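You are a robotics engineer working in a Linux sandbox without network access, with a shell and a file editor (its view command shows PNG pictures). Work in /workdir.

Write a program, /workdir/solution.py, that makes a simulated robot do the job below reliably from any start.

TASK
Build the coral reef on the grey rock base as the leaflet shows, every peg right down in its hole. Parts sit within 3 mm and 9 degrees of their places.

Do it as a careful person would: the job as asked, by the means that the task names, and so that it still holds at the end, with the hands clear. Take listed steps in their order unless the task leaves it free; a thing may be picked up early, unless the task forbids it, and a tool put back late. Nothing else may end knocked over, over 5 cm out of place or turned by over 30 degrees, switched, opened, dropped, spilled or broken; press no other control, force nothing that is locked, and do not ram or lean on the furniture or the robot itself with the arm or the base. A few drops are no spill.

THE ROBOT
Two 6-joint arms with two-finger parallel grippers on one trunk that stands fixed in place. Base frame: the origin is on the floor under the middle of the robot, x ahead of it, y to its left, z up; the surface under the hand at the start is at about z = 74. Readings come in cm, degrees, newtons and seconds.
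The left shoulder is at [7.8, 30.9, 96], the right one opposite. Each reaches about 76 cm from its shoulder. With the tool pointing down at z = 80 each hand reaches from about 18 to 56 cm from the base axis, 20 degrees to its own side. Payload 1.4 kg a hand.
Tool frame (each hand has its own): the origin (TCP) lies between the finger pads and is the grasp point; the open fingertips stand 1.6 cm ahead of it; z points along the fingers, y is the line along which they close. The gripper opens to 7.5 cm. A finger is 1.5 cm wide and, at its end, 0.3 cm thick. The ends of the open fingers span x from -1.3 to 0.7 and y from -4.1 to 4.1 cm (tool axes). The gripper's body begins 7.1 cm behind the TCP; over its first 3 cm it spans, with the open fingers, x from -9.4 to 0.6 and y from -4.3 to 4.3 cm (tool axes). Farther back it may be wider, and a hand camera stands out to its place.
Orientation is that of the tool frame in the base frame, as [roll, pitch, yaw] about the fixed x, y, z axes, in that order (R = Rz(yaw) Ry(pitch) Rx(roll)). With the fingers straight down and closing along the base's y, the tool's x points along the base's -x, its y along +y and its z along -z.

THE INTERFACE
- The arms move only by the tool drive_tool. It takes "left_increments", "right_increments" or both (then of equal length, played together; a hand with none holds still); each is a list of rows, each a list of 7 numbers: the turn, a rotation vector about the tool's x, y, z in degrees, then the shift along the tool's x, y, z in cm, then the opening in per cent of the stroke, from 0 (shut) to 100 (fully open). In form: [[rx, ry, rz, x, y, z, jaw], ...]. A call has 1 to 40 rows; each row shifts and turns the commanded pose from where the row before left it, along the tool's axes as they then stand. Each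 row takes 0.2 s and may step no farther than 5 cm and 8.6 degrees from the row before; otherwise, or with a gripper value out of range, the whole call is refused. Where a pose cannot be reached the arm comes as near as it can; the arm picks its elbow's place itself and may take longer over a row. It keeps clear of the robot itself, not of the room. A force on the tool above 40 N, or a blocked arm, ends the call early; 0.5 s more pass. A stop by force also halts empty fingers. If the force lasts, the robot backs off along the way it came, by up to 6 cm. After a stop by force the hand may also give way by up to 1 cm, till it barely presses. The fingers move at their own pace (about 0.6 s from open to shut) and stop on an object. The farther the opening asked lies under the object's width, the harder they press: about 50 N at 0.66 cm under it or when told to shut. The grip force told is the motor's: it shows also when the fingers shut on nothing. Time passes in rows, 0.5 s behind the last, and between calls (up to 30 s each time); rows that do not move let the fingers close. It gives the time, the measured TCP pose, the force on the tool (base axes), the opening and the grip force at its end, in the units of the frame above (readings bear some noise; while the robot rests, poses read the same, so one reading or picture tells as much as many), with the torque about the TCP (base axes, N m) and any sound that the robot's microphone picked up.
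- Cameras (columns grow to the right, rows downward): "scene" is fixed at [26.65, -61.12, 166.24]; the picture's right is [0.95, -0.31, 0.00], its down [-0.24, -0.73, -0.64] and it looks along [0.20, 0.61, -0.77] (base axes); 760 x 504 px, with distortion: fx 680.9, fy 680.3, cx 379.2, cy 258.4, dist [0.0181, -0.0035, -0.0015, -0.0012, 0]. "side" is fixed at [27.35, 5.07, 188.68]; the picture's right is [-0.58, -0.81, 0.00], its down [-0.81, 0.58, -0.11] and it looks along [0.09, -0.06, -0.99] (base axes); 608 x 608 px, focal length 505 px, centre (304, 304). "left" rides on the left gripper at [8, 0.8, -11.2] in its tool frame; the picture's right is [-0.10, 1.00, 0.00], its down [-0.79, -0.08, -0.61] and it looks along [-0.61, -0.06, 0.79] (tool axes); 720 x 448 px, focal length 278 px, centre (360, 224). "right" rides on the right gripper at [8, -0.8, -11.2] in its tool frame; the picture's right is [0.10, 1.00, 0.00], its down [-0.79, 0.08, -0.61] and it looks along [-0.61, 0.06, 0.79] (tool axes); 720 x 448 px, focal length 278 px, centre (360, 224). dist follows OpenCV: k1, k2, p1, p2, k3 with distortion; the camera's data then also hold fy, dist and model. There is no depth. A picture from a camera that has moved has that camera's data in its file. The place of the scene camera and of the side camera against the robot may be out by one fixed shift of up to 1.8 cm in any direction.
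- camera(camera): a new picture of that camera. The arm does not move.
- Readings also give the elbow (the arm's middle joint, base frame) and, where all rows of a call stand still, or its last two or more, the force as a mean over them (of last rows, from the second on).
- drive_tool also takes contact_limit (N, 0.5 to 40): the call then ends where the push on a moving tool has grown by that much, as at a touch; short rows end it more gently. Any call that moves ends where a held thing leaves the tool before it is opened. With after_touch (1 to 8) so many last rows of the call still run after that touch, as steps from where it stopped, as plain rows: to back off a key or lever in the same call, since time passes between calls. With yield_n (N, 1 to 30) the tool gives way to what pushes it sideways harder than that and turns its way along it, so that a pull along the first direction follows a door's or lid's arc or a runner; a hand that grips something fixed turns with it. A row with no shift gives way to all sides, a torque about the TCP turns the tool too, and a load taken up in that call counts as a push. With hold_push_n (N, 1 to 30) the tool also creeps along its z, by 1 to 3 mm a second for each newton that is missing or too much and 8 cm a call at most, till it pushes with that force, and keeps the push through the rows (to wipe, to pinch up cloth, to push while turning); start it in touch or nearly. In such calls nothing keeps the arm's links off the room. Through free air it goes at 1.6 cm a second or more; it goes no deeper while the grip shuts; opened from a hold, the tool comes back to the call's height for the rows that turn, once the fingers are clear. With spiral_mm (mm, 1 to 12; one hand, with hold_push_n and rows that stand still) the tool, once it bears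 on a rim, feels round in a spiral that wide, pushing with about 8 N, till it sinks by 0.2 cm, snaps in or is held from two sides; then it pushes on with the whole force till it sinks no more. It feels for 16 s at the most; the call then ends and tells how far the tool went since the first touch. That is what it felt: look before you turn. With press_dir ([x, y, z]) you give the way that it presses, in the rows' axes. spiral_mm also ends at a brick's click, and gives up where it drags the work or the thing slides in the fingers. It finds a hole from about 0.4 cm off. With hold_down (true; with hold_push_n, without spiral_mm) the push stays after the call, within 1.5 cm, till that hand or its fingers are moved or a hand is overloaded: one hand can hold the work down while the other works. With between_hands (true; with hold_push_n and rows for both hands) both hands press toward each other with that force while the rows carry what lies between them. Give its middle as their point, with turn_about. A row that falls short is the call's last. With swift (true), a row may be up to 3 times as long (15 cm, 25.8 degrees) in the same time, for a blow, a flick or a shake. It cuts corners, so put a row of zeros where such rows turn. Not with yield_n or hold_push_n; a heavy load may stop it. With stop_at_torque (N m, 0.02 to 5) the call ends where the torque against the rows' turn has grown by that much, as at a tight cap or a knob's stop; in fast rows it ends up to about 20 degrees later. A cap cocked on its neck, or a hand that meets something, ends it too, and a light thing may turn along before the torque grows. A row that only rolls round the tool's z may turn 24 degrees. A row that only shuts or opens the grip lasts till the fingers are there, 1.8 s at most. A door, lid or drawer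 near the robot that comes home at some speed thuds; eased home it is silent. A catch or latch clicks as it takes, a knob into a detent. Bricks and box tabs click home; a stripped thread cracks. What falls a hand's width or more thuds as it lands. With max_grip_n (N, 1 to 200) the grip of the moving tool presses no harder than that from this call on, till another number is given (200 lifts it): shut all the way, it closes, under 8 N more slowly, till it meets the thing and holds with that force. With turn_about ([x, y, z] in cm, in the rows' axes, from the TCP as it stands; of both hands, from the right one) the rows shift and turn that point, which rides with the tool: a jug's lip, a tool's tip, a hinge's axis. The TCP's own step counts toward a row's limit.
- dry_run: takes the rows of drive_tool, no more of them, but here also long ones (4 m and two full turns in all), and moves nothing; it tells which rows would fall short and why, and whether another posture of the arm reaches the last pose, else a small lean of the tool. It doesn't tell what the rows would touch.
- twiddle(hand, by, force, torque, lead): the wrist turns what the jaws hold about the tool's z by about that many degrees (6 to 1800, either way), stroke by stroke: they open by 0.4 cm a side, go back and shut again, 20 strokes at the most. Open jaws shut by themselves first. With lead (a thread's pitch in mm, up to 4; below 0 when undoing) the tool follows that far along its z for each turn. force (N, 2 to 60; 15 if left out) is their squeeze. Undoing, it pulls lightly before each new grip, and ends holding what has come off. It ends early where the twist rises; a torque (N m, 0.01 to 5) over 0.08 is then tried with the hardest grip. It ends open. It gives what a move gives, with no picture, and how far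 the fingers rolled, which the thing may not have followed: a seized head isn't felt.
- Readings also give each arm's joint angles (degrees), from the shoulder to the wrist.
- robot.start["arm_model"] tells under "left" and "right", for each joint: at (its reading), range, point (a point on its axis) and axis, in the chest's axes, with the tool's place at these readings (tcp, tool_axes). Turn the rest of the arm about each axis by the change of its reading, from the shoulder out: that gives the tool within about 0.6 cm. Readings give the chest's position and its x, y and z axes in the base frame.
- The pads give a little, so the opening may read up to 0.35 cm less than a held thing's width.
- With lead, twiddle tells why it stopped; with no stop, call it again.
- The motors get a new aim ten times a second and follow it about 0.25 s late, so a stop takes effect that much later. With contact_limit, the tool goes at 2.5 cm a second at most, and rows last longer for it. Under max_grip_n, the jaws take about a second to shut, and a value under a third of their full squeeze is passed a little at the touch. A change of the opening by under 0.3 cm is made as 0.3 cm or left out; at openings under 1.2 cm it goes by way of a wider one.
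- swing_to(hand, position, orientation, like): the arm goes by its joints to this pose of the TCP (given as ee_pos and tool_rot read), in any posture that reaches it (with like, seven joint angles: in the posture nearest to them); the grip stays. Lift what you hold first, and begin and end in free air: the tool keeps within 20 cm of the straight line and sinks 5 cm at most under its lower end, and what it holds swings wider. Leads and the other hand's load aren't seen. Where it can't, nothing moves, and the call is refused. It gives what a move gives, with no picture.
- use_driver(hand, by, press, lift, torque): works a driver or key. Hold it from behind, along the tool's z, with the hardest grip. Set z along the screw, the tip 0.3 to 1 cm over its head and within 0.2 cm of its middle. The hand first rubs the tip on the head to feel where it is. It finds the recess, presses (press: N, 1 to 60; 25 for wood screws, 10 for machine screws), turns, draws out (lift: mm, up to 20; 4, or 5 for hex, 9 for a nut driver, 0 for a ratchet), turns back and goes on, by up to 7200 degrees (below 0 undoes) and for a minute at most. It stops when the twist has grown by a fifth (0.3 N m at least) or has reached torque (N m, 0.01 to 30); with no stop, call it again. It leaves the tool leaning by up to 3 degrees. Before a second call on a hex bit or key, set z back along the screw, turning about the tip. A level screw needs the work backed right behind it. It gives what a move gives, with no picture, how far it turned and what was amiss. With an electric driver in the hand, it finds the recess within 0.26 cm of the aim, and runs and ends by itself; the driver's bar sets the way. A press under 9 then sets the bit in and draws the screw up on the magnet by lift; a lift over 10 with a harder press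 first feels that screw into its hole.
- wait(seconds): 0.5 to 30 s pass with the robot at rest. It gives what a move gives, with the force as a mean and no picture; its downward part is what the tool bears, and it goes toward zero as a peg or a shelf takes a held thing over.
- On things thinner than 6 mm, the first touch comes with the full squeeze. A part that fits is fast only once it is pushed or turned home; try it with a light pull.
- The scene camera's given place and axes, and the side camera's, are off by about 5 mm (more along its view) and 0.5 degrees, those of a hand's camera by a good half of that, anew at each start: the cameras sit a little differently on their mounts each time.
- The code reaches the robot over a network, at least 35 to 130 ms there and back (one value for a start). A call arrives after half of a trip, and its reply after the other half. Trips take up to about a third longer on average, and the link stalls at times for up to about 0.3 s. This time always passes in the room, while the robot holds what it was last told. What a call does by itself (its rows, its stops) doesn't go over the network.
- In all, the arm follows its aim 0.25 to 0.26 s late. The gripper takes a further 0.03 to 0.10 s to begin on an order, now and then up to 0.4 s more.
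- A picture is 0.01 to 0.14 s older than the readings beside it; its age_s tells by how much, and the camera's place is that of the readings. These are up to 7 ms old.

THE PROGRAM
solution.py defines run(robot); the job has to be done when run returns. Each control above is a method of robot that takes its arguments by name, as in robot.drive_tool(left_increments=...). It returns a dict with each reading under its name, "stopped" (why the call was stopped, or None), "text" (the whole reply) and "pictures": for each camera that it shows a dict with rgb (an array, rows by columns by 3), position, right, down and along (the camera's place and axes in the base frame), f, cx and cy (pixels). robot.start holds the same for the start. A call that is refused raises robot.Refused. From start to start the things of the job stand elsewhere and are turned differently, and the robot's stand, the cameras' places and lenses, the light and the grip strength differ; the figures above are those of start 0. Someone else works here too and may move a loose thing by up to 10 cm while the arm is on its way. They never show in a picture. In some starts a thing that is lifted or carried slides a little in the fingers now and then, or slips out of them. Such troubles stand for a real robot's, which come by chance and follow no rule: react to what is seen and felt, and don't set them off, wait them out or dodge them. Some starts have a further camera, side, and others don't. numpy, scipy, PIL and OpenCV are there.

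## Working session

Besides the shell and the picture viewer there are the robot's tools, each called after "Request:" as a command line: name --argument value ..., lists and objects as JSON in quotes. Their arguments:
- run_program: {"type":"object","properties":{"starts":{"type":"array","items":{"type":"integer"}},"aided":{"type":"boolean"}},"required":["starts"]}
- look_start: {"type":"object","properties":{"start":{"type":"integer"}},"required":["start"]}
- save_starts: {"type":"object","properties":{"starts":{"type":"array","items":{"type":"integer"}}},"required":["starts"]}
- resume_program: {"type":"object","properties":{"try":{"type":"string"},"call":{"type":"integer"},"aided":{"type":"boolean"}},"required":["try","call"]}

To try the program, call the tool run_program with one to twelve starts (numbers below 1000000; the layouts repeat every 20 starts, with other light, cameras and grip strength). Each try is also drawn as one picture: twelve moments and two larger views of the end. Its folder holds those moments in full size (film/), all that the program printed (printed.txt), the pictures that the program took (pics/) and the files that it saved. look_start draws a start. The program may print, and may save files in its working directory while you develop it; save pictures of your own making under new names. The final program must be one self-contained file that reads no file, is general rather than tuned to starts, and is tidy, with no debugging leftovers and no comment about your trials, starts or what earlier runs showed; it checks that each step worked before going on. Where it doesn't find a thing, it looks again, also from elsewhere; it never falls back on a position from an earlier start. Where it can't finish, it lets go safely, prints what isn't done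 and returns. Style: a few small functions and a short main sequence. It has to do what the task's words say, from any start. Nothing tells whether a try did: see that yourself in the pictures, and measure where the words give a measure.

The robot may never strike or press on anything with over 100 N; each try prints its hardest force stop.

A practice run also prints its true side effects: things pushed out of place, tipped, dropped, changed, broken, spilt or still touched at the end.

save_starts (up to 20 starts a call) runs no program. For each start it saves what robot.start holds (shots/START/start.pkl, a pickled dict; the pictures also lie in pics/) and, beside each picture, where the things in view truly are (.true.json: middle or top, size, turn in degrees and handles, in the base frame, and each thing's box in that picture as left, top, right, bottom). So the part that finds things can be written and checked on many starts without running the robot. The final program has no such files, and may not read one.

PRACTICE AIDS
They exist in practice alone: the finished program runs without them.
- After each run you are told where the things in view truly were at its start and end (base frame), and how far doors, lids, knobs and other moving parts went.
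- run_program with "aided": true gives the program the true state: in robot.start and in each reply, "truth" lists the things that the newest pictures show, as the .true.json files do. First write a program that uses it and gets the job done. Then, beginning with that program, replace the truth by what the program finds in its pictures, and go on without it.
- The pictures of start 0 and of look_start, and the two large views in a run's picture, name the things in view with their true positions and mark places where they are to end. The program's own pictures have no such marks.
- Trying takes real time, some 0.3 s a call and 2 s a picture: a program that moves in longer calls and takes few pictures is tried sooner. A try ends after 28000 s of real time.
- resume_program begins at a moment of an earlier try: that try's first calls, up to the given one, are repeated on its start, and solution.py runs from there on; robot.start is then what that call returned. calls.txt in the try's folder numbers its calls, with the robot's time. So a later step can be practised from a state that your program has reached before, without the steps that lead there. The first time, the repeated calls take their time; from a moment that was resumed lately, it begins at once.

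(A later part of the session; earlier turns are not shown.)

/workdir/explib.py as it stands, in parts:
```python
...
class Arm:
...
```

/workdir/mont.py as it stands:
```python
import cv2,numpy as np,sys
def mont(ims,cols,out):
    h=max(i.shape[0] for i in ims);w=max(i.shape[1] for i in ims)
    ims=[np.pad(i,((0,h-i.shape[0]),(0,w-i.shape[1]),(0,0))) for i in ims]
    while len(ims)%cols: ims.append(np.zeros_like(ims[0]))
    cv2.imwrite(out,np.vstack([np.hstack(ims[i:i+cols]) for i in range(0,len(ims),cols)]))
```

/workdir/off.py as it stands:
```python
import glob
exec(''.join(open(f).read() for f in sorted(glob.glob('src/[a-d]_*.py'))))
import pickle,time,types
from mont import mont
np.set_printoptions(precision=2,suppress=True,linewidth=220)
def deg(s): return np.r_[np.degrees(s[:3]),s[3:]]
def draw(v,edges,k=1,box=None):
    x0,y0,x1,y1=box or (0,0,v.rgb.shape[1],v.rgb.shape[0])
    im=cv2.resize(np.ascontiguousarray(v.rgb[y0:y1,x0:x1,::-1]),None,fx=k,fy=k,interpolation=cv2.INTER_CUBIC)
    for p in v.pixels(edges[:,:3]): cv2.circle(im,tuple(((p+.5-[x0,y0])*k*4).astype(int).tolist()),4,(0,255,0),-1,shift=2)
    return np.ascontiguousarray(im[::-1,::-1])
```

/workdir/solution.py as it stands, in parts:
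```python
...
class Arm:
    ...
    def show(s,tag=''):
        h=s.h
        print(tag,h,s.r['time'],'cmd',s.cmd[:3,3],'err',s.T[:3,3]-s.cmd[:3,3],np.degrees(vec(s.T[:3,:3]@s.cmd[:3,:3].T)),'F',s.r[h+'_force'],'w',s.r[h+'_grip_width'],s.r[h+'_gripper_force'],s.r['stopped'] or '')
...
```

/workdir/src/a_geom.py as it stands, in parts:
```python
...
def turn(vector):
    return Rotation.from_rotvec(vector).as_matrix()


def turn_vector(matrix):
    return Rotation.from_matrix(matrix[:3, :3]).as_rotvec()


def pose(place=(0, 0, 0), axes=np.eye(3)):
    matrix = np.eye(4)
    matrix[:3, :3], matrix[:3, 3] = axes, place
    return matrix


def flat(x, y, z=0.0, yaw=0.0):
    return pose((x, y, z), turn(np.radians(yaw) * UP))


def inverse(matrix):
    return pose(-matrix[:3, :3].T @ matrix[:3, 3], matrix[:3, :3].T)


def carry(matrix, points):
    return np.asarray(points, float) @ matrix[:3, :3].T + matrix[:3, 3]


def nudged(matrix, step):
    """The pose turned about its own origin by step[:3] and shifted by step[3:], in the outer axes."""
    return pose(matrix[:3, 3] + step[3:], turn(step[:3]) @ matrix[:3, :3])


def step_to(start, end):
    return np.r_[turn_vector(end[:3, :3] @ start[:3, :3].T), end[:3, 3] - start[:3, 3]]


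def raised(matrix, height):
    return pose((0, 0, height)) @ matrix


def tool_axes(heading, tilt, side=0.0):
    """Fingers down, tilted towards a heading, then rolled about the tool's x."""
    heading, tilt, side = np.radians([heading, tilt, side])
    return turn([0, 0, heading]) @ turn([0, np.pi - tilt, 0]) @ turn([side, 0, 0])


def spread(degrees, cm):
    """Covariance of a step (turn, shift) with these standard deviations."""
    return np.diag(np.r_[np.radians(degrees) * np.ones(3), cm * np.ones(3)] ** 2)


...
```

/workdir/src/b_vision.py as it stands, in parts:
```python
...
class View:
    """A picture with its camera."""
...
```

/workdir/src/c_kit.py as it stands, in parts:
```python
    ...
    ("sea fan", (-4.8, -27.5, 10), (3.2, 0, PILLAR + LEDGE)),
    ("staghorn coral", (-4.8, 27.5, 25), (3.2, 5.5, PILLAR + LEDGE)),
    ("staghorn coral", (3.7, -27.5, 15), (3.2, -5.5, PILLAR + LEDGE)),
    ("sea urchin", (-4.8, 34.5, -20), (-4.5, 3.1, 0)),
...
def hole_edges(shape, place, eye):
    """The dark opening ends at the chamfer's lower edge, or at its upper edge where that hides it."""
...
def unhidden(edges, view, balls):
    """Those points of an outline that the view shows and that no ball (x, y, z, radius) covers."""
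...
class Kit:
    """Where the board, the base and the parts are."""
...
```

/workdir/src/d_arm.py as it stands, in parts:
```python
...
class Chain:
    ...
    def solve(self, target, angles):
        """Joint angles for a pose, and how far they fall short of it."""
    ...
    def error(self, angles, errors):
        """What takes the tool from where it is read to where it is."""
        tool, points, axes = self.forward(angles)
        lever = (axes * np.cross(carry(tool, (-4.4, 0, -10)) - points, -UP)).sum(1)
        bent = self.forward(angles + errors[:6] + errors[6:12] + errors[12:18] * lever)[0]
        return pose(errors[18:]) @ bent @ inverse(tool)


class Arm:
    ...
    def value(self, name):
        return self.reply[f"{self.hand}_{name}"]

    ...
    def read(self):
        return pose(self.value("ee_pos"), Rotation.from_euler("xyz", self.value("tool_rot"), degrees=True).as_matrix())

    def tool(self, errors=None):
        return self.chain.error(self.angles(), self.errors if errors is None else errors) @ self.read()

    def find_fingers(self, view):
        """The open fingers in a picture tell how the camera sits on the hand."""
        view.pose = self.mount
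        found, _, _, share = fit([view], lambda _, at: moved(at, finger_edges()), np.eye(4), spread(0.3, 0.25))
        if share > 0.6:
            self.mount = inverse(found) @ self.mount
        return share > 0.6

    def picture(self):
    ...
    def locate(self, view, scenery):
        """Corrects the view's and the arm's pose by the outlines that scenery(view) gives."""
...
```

View /workdir/v/a.png

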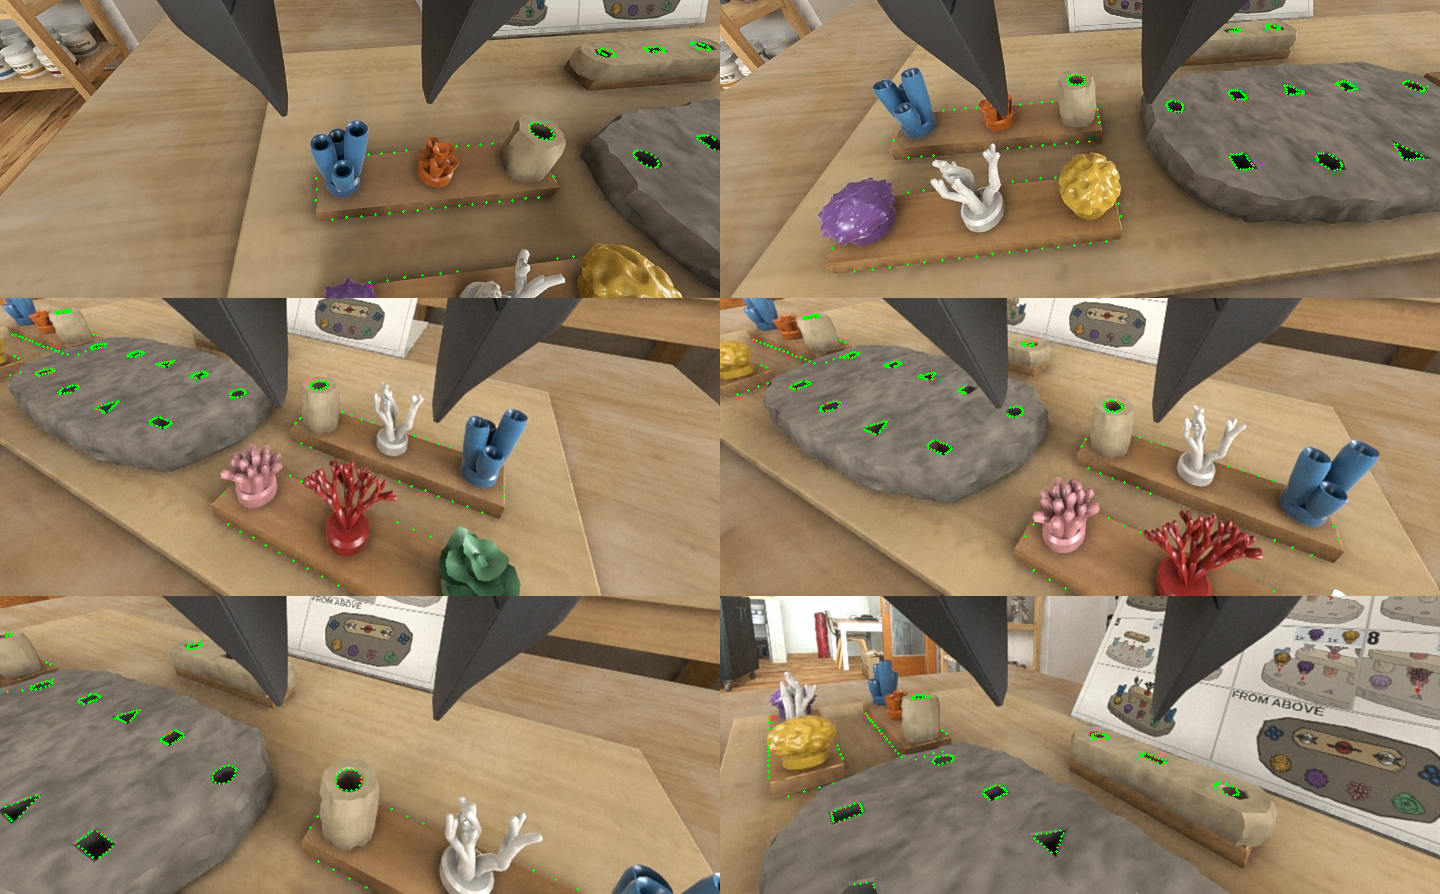

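```bash
cd /workdir; cat > t9.py <<'E'
exec(open('off.py').read())
L=pickle.load(open('runs/004_start13/log.pkl','rb'))
rb=types.SimpleNamespace(start=pickle.load(open('shots/13/start.pkl','rb')))
A={h:Arm(rb,h) for h in('left','right')};kit=Kit(flat(50.8,13))
kit.parts[5].sockets=[]
for h,a in A.items(): a.find_fingers(View(rb.start['pictures'][h]))
V=[]
for i,l in enumerate(L):
    if l['tag']=='step' and i>6:continue
    a=A[l['hand']];a.reply=l['r'];rb.camera=lambda camera:{'pictures':{camera:l['pic']}}
    v=a.picture();ok=a.locate(v,kit.edges)
    if i in(0,44,45,46,49,51,73,74,75,72):V.append(v)
for sh,y in LEDGE_HOLES:
    T,left,n,s=fit(V,lambda v,T:unhidden(hole_edges(sh,T,v.pose[:3,3]),v,[]),flat(65,13+y*1.08,78.8),spread(1,.3))
    print(sh,T[:3,3]-[50.8,13,0],n,s)
E
python3 t9.py
```

```text
hexagon [14.13  5.97 78.81] 123 0.8092105263157895
slot [14.11 -0.03 78.85] 123 0.7454545454545455
hexagon [14.19 -6.02 78.82] 113 0.8014184397163121
```

```bash
cd /workdir; sed -i 's/LEDGE_HOLES = .*/LEDGE_HOLES = [("hexagon", 6.0), ("slot", 0.0), ("hexagon", -6.0)]/; s/(3.2, 5.5, PILLAR + LEDGE)/(3.2, 6.0, PILLAR + LEDGE)/; s/(3.2, -5.5, PILLAR + LEDGE)/(3.2, -6.0, PILLAR + LEDGE)/' src/c_kit.py
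python3 - <<'E'
s=open('src/d_arm.py').read().rstrip('\n')+'''

    def as_read(self, target):
        """The reading at which the tool truly has this pose."""
        angles, _ = self.chain.solve(inverse(self.chain.error(self.angles(), self.errors)) @ target, self.angles())
        return inverse(self.chain.error(angles, self.errors)) @ target

    def drive(self, aim, pace=3.0, rest=0, **options):
        """Takes the commanded pose straight to a new one; returns why the call was stopped, if it was."""
        shift, spin = aim[:3, 3] - self.aim[:3, 3], turn_vector(inverse(self.aim) @ aim)
        count = int(max(np.linalg.norm(shift), 25 * np.linalg.norm(spin)) / pace) + 1
        rows = [[*np.degrees(spin / count), *(shift / count @ self.aim[:3, :3] @ turn(spin * k / count)), self.jaw]
                for k in range(count)] + [[0, 0, 0, 0, 0, 0, self.jaw]] * rest
        for first in range(0, len(rows), 40):
            increments = {f"{self.hand}_increments": np.array(rows[first:first + 40], float).tolist()}
            self.reply = self.robot.drive_tool(**increments, **options)
            if self.reply["stopped"]:
                break
        self.aim = self.read() if self.reply["stopped"] else aim
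        return self.reply["stopped"]

    def move(self, target, **options):
        return self.drive(self.as_read(target), **options)

    def settle(self, target, within=0.06, tries=5):
        """Moves the command on until the soft joints have brought the tool to the pose."""
        for _ in range(tries):
            gap = step_to(self.tool(), target)
            if np.linalg.norm(gap[3:] * (1, 1, 0.6)) < within and np.linalg.norm(gap[:3]) < 0.012:
                return
            self.drive(nudged(self.aim, 0.8 * gap), pace=1.0)

    def grip(self, width, **options):
        self.jaw = float(np.clip(width / 7.5 * 100, 0, 100))
        return self.drive(self.aim, rest=2, **options)


'''
open('src/d_arm.py','w').write(s)
E
cat > dbg.py <<'E'
import pickle,time
np.set_printoptions(precision=2,suppress=True,linewidth=220)
LOG=[]
def deg(s): return np.r_[np.degrees(s[:3]),s[3:]]
def keep(tag,arm,view,**kw):
    LOG.append(dict(tag=tag,hand=arm.hand,rgb=view.rgb,pose=view.pose.copy(),clear=view.clear,tool=arm.tool(),read=arm.read(),aim=arm.aim.copy(),mount=arm.mount,q=arm.angles(),width=arm.value('grip_width'),force=arm.value('force'),time=arm.reply['time'],**kw))
def save(): pickle.dump(LOG,open('log.pkl','wb'))
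def truth(reply,kind,near):
    c=[t for t in reply.get('truth',[]) if t['name']==kind]
    if not c: return None
    t=min(c,key=lambda t:np.linalg.norm(np.array(t['centre'])-near[:3,3]));return t['centre'],t['yaw']+90,t['tilt'],t['foot_top_z']
def state(tag,arm,ref=None):
    print(tag,arm.hand[0],arm.reply['time'],'F',arm.value('force'),'w',arm.value('grip_width'),arm.value('gripper_force'),'aim-read',(arm.aim-arm.read())[:3,3],'' if ref is None else ('off',deg(step_to(ref,arm.tool()))),arm.reply['stopped'] or '')
def look(arm,kit,tag='',**kw):
    v=arm.picture();ok=arm.locate(v,kit.edges);z=arm.last
    print('  look',len(LOG),tag,arm.hand[0],ok,z['hits'],'%.2f'%z['share'],'innov',deg(z['step']))
    keep(tag,arm,v,states=[p.state for p in kit.parts],**kw);return v
E
cat > exp4.py <<'E'
def grasp_pose(heading,tilt,height,side=0):
    axes=tool_axes(heading,tilt,side)
    return pose(np.array([0,0,height])-axes@[0,0,1.0],axes)
def run(robot):
    kit=Kit(flat(50.8,13));L,R=Arm(robot,'left'),Arm(robot,'right')
    for a in(L,R): print(a.find_fingers(View(robot.start['pictures'][a.hand])))
    R.move(pose((47,-14,92),tool_axes(30,25)));look(R,kit)
    R.move(pose((52,-6,86),tool_axes(50,40)));look(R,kit)
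    L.move(pose((52,26,92),tool_axes(-10,20)));look(L,kit)
    for idx,g,w in((0,grasp_pose(-15,35,1.05),4.6),(1,grasp_pose(-10,30,1.8),5.4),(3,grasp_pose(0,40,1.05),4.8)):
        p=kit.parts[idx];T=kit.board@p.seat@g
        L.move(raised(T,10));L.grip(w)
        L.move(raised(T,2.5));look(L,kit,'pre')
        L.move(T,pace=1);L.settle(T);look(L,kit,'at');L.settle(T);state('at',L,T)
        L.grip(0);state('shut',L,T);look(L,kit,'shut');state('shut',L,T)
        held=inverse(L.tool())@kit.board@p.seat;p.state='held'
        L.drive(raised(L.aim,2.5),pace=.5);state('lift',L);look(L,kit,'lift',held=held)
        r=robot.camera(camera='left');est=L.tool()@held;print('truth',truth(r,p.kind,est),'est',carry(est,[0,0,(p.height-1.2)/2]),np.degrees(turn_vector(est)))
        L.drive(raised(L.aim,7))
        G=kit.base@p.goal@inverse(held)
        L.move(raised(G,9));L.move(raised(G,3));look(L,kit,'over',held=held)
        L.move(raised(G,1.7),pace=.5);L.settle(raised(G,1.6));look(L,kit,'hover',held=held);look(R,kit,'obs')
        r=robot.camera(camera='left');est=L.tool()@held;print('truth',truth(r,p.kind,est),'est',carry(est,[0,0,(p.height-1.2)/2]),np.degrees(turn_vector(est)))
        L.settle(raised(G,1.5));state('hover',L,G)
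        for k in range(9):
            gap=step_to(L.tool(),G)*[0,0,0,.5,.5,0];L.drive(nudged(L.aim,gap+[0,0,0,0,0,-.3]),pace=.2,rest=2);state('down',L,G)
            if k in(2,5,8):look(L,kit,'down',held=held);look(R,kit,'obs')
        L.grip(w);state('open',L,G);L.drive(raised(L.aim,10),pace=2);p.state='built';look(R,kit,'obs')
    save()
E
cat > mk.sh <<'E'
cat src/[a-d]_*.py dbg.py $1 > solution.py
E
sh mk.sh exp4.py
```

```text
(no output)
```

Request:
run_program --starts '[13]' --aided true

```text
start 13: the program ran to its end; ended at 131 s after 157 calls; force stops 0; side effects: none; picture: runs/006_start13/film.png
truly, at the start (base frame, cm): rock base middle [50.8, 13.0, 76.6], turned -90.0 degrees; cup coral middle [54.5, 40.5, 77.6], turned -60.0 degrees; tube sponge middle [54.5, 47.5, 79.0], turned -105.0 degrees; tube sponge middle [54.5, -21.5, 79.0], turned -90.0 degrees; staghorn coral middle [46.0, 40.5, 79.1], turned -65.0 degrees; staghorn coral middle [54.5, -14.5, 79.1], turned -75.0 degrees; sea fan middle [46.0, -14.5, 79.1], turned -80.0 degrees; brain coral middle [46.0, 33.5, 77.9], turned -90.0 degrees; sea urchin middle [46.0, 47.5, 77.7], turned -110.0 degrees; sea anemone middle [46.0, -7.5, 77.8], turned -115.0 degrees; plate coral middle [46.0, -21.5, 78.0], turned -70.0 degrees; rock pillar middle [54.5, 33.5, 78.1], turned -75.0 degrees; rock pillar middle [54.5, -7.5, 78.1], turned -120.0 degrees; rock ledge middle [65.0, 13.0, 77.1], turned -90.0 degrees
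truly, at the end (base frame, cm): rock base middle [50.8, 13.0, 76.6], turned -90.0 degrees; cup coral middle [54.0, 13.0, 79.0], turned -90.0 degrees; tube sponge middle [53.3, 24.8, 80.4], turned -88.0 degrees; tube sponge middle [54.5, -21.5, 79.0], turned -90.0 degrees; staghorn coral middle [46.0, 40.5, 79.1], turned -65.0 degrees; staghorn coral middle [54.5, -14.5, 79.1], turned -75.0 degrees; sea fan middle [46.0, -14.5, 79.1], turned -80.0 degrees; brain coral middle [46.0, 33.5, 77.9], turned -90.0 degrees; sea urchin middle [46.0, 47.5, 77.7], turned -110.0 degrees; sea anemone middle [46.0, -7.5, 77.8], turned -115.0 degrees; rock pillar middle [54.0, 18.5, 79.5], turned -90.0 degrees; rock pillar middle [54.5, -7.5, 78.1], turned -120.0 degrees; rock ledge middle [65.0, 13.0, 77.1], turned -90.0 degrees; reef ware board middle [57.5, 13.0, 75.3], turned -90.0 degrees; coral reef leaflet middle [85.5, 11.7, 87.3], turned -90.0 degrees
im-read [0.51 0.15 0.74]  
  look 34 lift l True 77 0.90 innov [-0.01  0.03 -0.08  0.02 -0.06 -0.06]
truth ([54.3, 47.3, 81.2], -15.0, 2, [77.5, 84.9]) est [54.36 47.38 81.11] [ -0.22   0.28 -15.06]
  look 35 over l True 165 0.95 innov [-0.05 -0.12 -0.05  0.05 -0.    0.12]
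  look 36 hover l True 112 0.93 innov [ 0.01  0.09 -0.05 -0.03 -0.05 -0.07]
  look 37 obs r True 189 0.67 innov [-0.02 -0.01  0.1  -0.02  0.03 -0.02]
truth ([53.1, 24.6, 82.0], 1.0, 2, [78.3, 85.6]) est [53.24 24.76 81.91] [-0.16  0.05 -0.1 ]
hover l 115.4 F [0.7, 0.7, -1.2] w 3.26 53.6 aim-read [ 0.53 -0.19  0.52] ('off', array([-0.  , -0.05,  0.03,  0.03,  0.03,  1.49])) 
down l 116.8 F [0.1, 0.5, -0.5] w 3.26 53.3 aim-read [ 0.44 -0.1   0.19] ('off', array([ 0.01, -0.25,  0.02,  0.11, -0.06,  1.52])) 
down l 118.1 F [-0.5, -0.1, 0.5] w 3.26 53.9 aim-read [ 0.26 -0.06  0.04] ('off', array([-0.07, -0.55, -0.04,  0.23, -0.07,  1.37])) 
down l 119.5 F [-1.3, -0.7, -0.2] w 3.26 53.6 aim-read [ 0.24 -0.05 -0.  ] ('off', array([-0.06, -0.55,  0.06,  0.14, -0.04,  1.11])) 
  look 38 down l True 102 0.89 innov [-0.01 -0.05 -0.07  0.02  0.01  0.01]
  look 39 obs r True 186 0.66 innov [ 0.01 -0.    0.03 -0.01  0.03 -0.02]
down l 121.0 F [0.8, 0.4, 0.0] w 3.26 54.0 aim-read [ 0.23 -0.04 -0.06] ('off', array([-0.06, -0.63,  0.01,  0.1 , -0.02,  0.9 ])) 
down l 122.4 F [1.2, 0.7, 0.4] w 3.26 53.5 aim-read [ 0.19 -0.08 -0.08] ('off', array([-0.05, -0.83,  0.01,  0.08,  0.03,  0.62])) 
down l 123.7 F [-0.2, -0.4, -0.5] w 3.26 53.8 aim-read [ 0.16 -0.03 -0.04] ('off', array([ 0.02, -0.83, -0.02,  0.07, -0.04,  0.29])) 
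  look 40 down l True 92 0.82 innov [-0.03 -0.05  0.1   0.03  0.05  0.01]
  look 41 obs r True 174 0.62 innov [-0.   -0.02  0.06 -0.    0.02 -0.01]
down l 125.3 F [0.6, 0.2, 0.0] w 3.26 53.5 aim-read [ 0.12 -0.07 -0.07] ('off', array([ 0.01, -0.95,  0.1 ,  0.08,  0.05,  0.03])) 
down l 126.6 F [1.0, 0.4, 2.4] w 3.26 53.1 aim-read [ 0.04 -0.06 -0.28] ('off', array([ 0.02, -1.25,  0.2 ,  0.13,  0.02, -0.07])) 
down l 128.0 F [-2.8, 0.6, 4.5] w 3.26 53.6 aim-read [-0.03 -0.07 -0.55] ('off', array([-0.05, -1.35,  0.13,  0.14,  0.02, -0.1 ])) 
  look 42 down l True 85 0.75 innov [ 0.05 -0.1   0.06  0.04  0.04  0.05]
  look 43 obs r True 174 0.62 innov [ 0.02 -0.01  0.14 -0.02  0.02 -0.01]
open l 129.5 F [-0.3, 0.9, 1.5] w 4.74 0.0 aim-read [-0.1  -0.07 -0.55] ('off', array([ 0.09, -1.91,  0.25,  0.23,  0.05, -0.07])) 
  look 44 obs r True 166 0.70 innov [-0.   -0.01  0.01 -0.    0.02 -0.02]
```

```bash
cd /workdir; cat $(ls -d runs/* | tail -1)/printed.txt | head -75
```

```text
True
True
  look 0  r True 246 0.84 innov [-1.11  2.32 -1.06 -0.16 -0.37 -0.29]
  look 1  r True 223 0.81 innov [-0.    0.18 -0.11  0.04 -0.   -0.07]
  look 2  l True 235 0.89 innov [-0.05  3.04 -0.32 -0.15  0.26 -0.34]
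  look 3 pre l True 54 0.90 innov [-0.19  0.06 -0.34  0.11 -0.36 -0.02]
  look 4 at l True 17 1.00 innov [ 0.09  0.13  0.02 -0.07  0.04 -0.05]
at l 16.6 F [-0.5, -0.8, 0.6] w 4.61 0.0 aim-read [ 0.09 -0.   -0.04] ('off', array([-0.02, -0.06,  0.21,  0.04, -0.01, -0.03])) 
shut l 17.9 F [-0.3, -0.3, -1.1] w 2.66 54.6 aim-read [ 0.08  0.02 -0.05] ('off', array([-0.02, -0.06,  0.21,  0.05, -0.03, -0.02])) 
  look 5 shut l True 14 0.88 innov [ 0.02 -0.01 -0.05  0.01 -0.    0.01]
shut l 17.9 F [-0.3, -0.3, -1.1] w 2.66 54.6 aim-read [ 0.08  0.02 -0.05] ('off', array([-0.04, -0.09,  0.17,  0.06, -0.03, -0.01])) 
lift l 19.8 F [-0.6, -1.0, -1.0] w 2.69 54.5 aim-read [ 0.24 -0.03  0.61]  
  look 6 lift l True 63 0.91 innov [-0.03  0.06  0.13 -0.04  0.01 -0.04]
truth ([54.4, 40.5, 79.4], 30.0, 0, [77.2, 81.6]) est [54.31 40.57 79.41] [ 0.05  0.74 30.21]
  look 7 over l True 164 0.89 innov [ 0.18 -0.18  0.15  0.13  0.17  0.03]
  look 8 hover l True 153 0.85 innov [ 0.03  0.01 -0.    0.05  0.04 -0.04]
  look 9 obs r True 223 0.80 innov [ 0.01 -0.03  0.22 -0.02  0.07 -0.01]
truth ([54.0, 12.9, 80.5], -1.0, 0, [78.3, 82.7]) est [53.94 13.01 80.53] [ 0.08  0.33 -0.02]
hover l 29.9 F [2.5, -1.5, 0.2] w 2.69 55.0 aim-read [-0.03 -0.11 -0.04] ('off', array([ 0.08,  0.33, -0.02, -0.05,  0.01,  1.54])) 
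down l 31.5 F [0.8, 0.2, 0.5] w 2.69 54.6 aim-read [-0.07 -0.09 -0.26] ('off', array([ 0.08,  0.33, -0.02,  0.01, -0.01,  1.45])) 
down l 32.8 F [0.4, 0.4, 0.3] w 2.69 54.9 aim-read [-0.01  0.01 -0.26] ('off', array([ 0.08,  0.33, -0.12, -0.05, -0.1 ,  1.16])) 
down l 34.2 F [0.0, -0.4, 1.5] w 2.69 55.0 aim-read [ 0.02 -0.05 -0.35] ('off', array([ 0.18,  0.4 , -0.06, -0.06,  0.  ,  0.95])) 
  look 10 down l True 149 0.82 innov [-0.   -0.04  0.01 -0.   -0.01  0.03]
  look 11 obs r True 216 0.78 innov [ 0.   -0.01  0.05 -0.    0.03 -0.  ]
down l 35.7 F [-0.7, -0.2, 0.1] w 2.69 54.9 aim-read [ 0.08 -0.13 -0.49] ('off', array([ 0.3 ,  0.34,  0.04, -0.1 ,  0.07,  0.84])) 
down l 37.0 F [0.5, 0.0, 1.0] w 2.69 55.2 aim-read [ 0.08 -0.19 -0.17] ('off', array([ 0.33,  0.44,  0.05, -0.05,  0.1 ,  0.22])) 
down l 38.5 F [-1.7, 1.0, 1.8] w 2.69 55.0 aim-read [ 0.11 -0.21 -0.26] ('off', array([ 0.33,  0.44,  0.05, -0.06,  0.07,  0.01])) 
  look 12 down l True 146 0.78 innov [ 0.13 -0.04  0.08  0.01  0.01  0.03]
  look 13 obs r True 198 0.71 innov [ 0.    0.02  0.02 -0.01  0.02 -0.01]
down l 40.1 F [-1.6, 2.0, 3.1] w 2.69 55.1 aim-read [ 0.16 -0.2  -0.54] ('off', array([ 0.43,  0.43,  0.11, -0.07,  0.03,  0.01])) 
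down l 41.4 F [-1.8, 0.2, 4.1] w 2.69 54.6 aim-read [ 0.18 -0.21 -0.82] ('off', array([ 0.43,  0.43,  0.11, -0.06,  0.02, -0.01])) 
down l 42.8 F [-3.4, 1.3, 5.7] w 2.69 54.9 aim-read [ 0.2  -0.21 -1.1 ] ('off', array([ 0.51,  0.4 ,  0.17, -0.05,  0.01, -0.03])) 
  look 14 down l True 152 0.82 innov [ 0.02 -0.05  0.05  0.03  0.08  0.06]
  look 15 obs r True 206 0.74 innov [ 0.01 -0.    0.06 -0.01  0.02 -0.  ]
open l 44.3 F [-1.0, 0.4, 2.7] w 4.61 0.1 aim-read [-0.19 -0.07 -0.92] ('off', array([ 0.1 , -0.47,  0.27,  0.37, -0.07, -0.18])) 
  look 16 obs r True 205 0.78 innov [-0.01  0.    0.01 -0.    0.01 -0.01]
  look 17 pre l True 140 0.84 innov [-0.15 -0.02 -0.12 -0.03 -0.07 -0.  ]
  look 18 at l True 111 0.83 innov [-0.06 -0.08  0.    0.   -0.    0.01]
at l 56.8 F [2.4, 0.4, 0.1] w 5.41 0.0 aim-read [ 0.18 -0.01  0.37] ('off', array([ 0.03,  0.04, -0.26,  0.05,  0.  , -0.02])) 
shut l 58.2 F [0.9, 0.6, -0.4] w 3.46 54.7 aim-read [ 0.18 -0.12  0.39] ('off', array([ 0.05, -0.05,  0.04,  0.05,  0.11, -0.04])) 
  look 19 shut l True 92 0.82 innov [ 0.02  0.04 -0.14 -0.02 -0.05 -0.04]
shut l 58.2 F [0.9, 0.6, -0.4] w 3.46 54.7 aim-read [ 0.18 -0.12  0.39] ('off', array([ 0.13, -0.  , -0.08,  0.03,  0.08, -0.08])) 
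lift l 60.0 F [0.3, 0.4, -1.7] w 3.46 54.5 aim-read [0.5  0.01 0.88]  
  look 20 lift l True 148 0.85 innov [-0.04  0.01  0.13 -0.02  0.08 -0.06]
truth ([54.1, 33.5, 80.1], 15.0, 1, [77.3, 82.8]) est [54.13 33.47 80.06] [-0.01  0.75 15.06]
  look 21 over l True 172 0.86 innov [ 0.06 -0.12  0.11  0.06  0.1   0.06]
  look 22 hover l True 167 0.82 innov [ 0.04  0.02 -0.04 -0.02 -0.08 -0.07]
  look 23 obs r True 226 0.76 innov [-0.02  0.    0.09 -0.02  0.04 -0.02]
truth ([54.0, 18.4, 81.0], 0.0, 0, [78.3, 83.7]) est [53.98 18.38 80.98] [-0.03  0.23 -0.1 ]
hover l 69.5 F [0.2, -0.7, -1.2] w 3.46 55.2 aim-read [ 0.46 -0.08  0.5 ] ('off', array([-0.03,  0.23,  0.  ,  0.03, -0.01,  1.45])) 
down l 70.8 F [0.4, 0.1, -0.9] w 3.46 55.1 aim-read [0.4  0.02 0.34] ('off', array([-0.11, -0.26, -0.  ,  0.08, -0.1 ,  1.3 ])) 
down l 72.2 F [0.4, -0.7, -0.5] w 3.46 54.6 aim-read [0.29 0.03 0.07] ('off', array([-0.17, -0.55, -0.  ,  0.15, -0.06,  1.27])) 
down l 73.5 F [-0.7, 0.1, 0.2] w 3.46 55.0 aim-read [0.27 0.03 0.03] ('off', array([-0.17, -0.55, -0.  ,  0.09, -0.03,  1.01])) 
  look 24 down l True 148 0.80 innov [-0.05 -0.07 -0.1  -0.   -0.12  0.03]
  look 25 obs r True 223 0.75 innov [-0.    0.01  0.03 -0.01  0.02 -0.01]
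down l 75.1 F [-1.7, 0.4, -0.5] w 3.46 54.8 aim-read [ 0.31  0.05 -0.06] ('off', array([-0.13, -0.61, -0.05, -0.  , -0.09,  0.84])) 
down l 76.4 F [-0.2, 0.4, -0.8] w 3.46 54.8 aim-read [ 0.38 -0.    0.12] ('off', array([-0.12, -0.52, -0.05, -0.07,  0.01,  0.37])) 
down l 77.8 F [0.6, -0.1, -0.3] w 3.46 54.9 aim-read [0.36 0.01 0.03] ('off', array([-0.11, -0.52,  0.05, -0.01, -0.01,  0.16])) 
  look 26 down l True 142 0.77 innov [ 0.04 -0.07 -0.09 -0.   -0.06  0.02]
  look 27 obs r True 223 0.75 innov [-0.01 -0.01  0.04 -0.01  0.02 -0.01]
down l 79.3 F [-0.5, -0.1, 1.5] w 3.46 54.6 aim-read [ 0.36  0.02 -0.09] ('off', array([-0.07, -0.55, -0.03, -0.01, -0.03, -0.  ])) 
down l 80.7 F [-1.1, 0.1, 3.3] w 3.46 54.9 aim-read [ 0.36  0.04 -0.36] ('off', array([-0.07, -0.55, -0.03, -0.01, -0.03, -0.03])) 
down l 82.0 F [-2.3, -1.1, 3.6] w 3.46 55.1 aim-read [ 0.36  0.05 -0.64] ('off', array([-0.07, -0.55, -0.03, -0.01, -0.03, -0.05])) 
  look 28 down l True 140 0.77 innov [-0.01 -0.06 -0.01  0.01 -0.03  0.06]
  look 29 obs r True 228 0.77 innov [-0.   -0.    0.05 -0.01  0.02 -0.01]
open l 83.6 F [-0.2, 0.0, 0.6] w 5.38 0.0 aim-read [ 0.06  0.1  -0.42] ('off', array([-0.37, -1.23, -0.13,  0.3 , -0.09, -0.23])) 
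  look 30 obs r True 224 0.80 innov [-0.02  0.    0.01 -0.01  0.01 -0.01]
  look 31 pre l True 61 0.91 innov [ 0.01 -0.03  0.07  0.01  0.05  0.  ]
  look 32 at l True 33 0.85 innov [-0.04  0.13  0.32 -0.15  0.17 -0.04]
at l 97.9 F [2.0, 2.7, -0.3] w 4.77 0.0 aim-read [0.28 0.1  0.35] ('off', array([ 0.03,  0.03, -0.09, -0.1 , -0.08, -0.07])) 
shut l 99.8 F [0.7, 0.1, 0.0] w 3.26 55.1 aim-read [0.31 0.08 0.39] ('off', array([-0.04,  0.05, -0.05, -0.13, -0.06, -0.11])) 
  look 33 shut l True 31 0.78 innov [ 0.09  0.14  0.05 -0.02 -0.04 -0.04]
shut l 99.8 F [0.7, 0.1, 0.0] w 3.26 55.1 aim-read [0.31 0.08 0.39] ('off', array([ 0.05,  0.15, -0.13, -0.11, -0.18, -0.14])) 
lift l 101.6 F [-0.2, 0.1, -1.5] w 3.26 55.1 aim-read [0.51 0.15 0.74]  
  look 34 lift l True 77 0.90 innov [-0.01  0.03 -0.08  0.02 -0.06 -0.06]
```

```bash
cd /workdir
cat > show.py <<'E'
import sys,pickle,glob,cv2,numpy as np
from mont import mont
# show.py run cols zoom x0,y0,x1,y1 idx...
d=sorted(glob.glob(f'runs/{sys.argv[1]}*'))[-1];L=pickle.load(open(d+'/log.pkl','rb'))
k=float(sys.argv[3]);x0,y0,x1,y1=map(int,sys.argv[4].split(','));o=[]
for i in sys.argv[5:]:
    l=L[int(i)];im=cv2.resize(np.ascontiguousarray(l['rgb'][::-1,::-1,::-1][y0:y1,x0:x1]),None,fx=k,fy=k,interpolation=cv2.INTER_CUBIC)
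    cv2.putText(im,f"{i} {l['tag']} {l['hand'][0]}",(4,16),0,.55,(0,255,255),1);o.append(im)
mont(o,int(sys.argv[2]),'v/a.png')
E
python3 show.py 006 3 3 280,170,440,310 5 6 8 19 20 22 33 34 36; cp v/a.png v/b.png; python3 show.py 006 2 1 0,130,720,448 9 23 37 44
```

```text
(no output)
```

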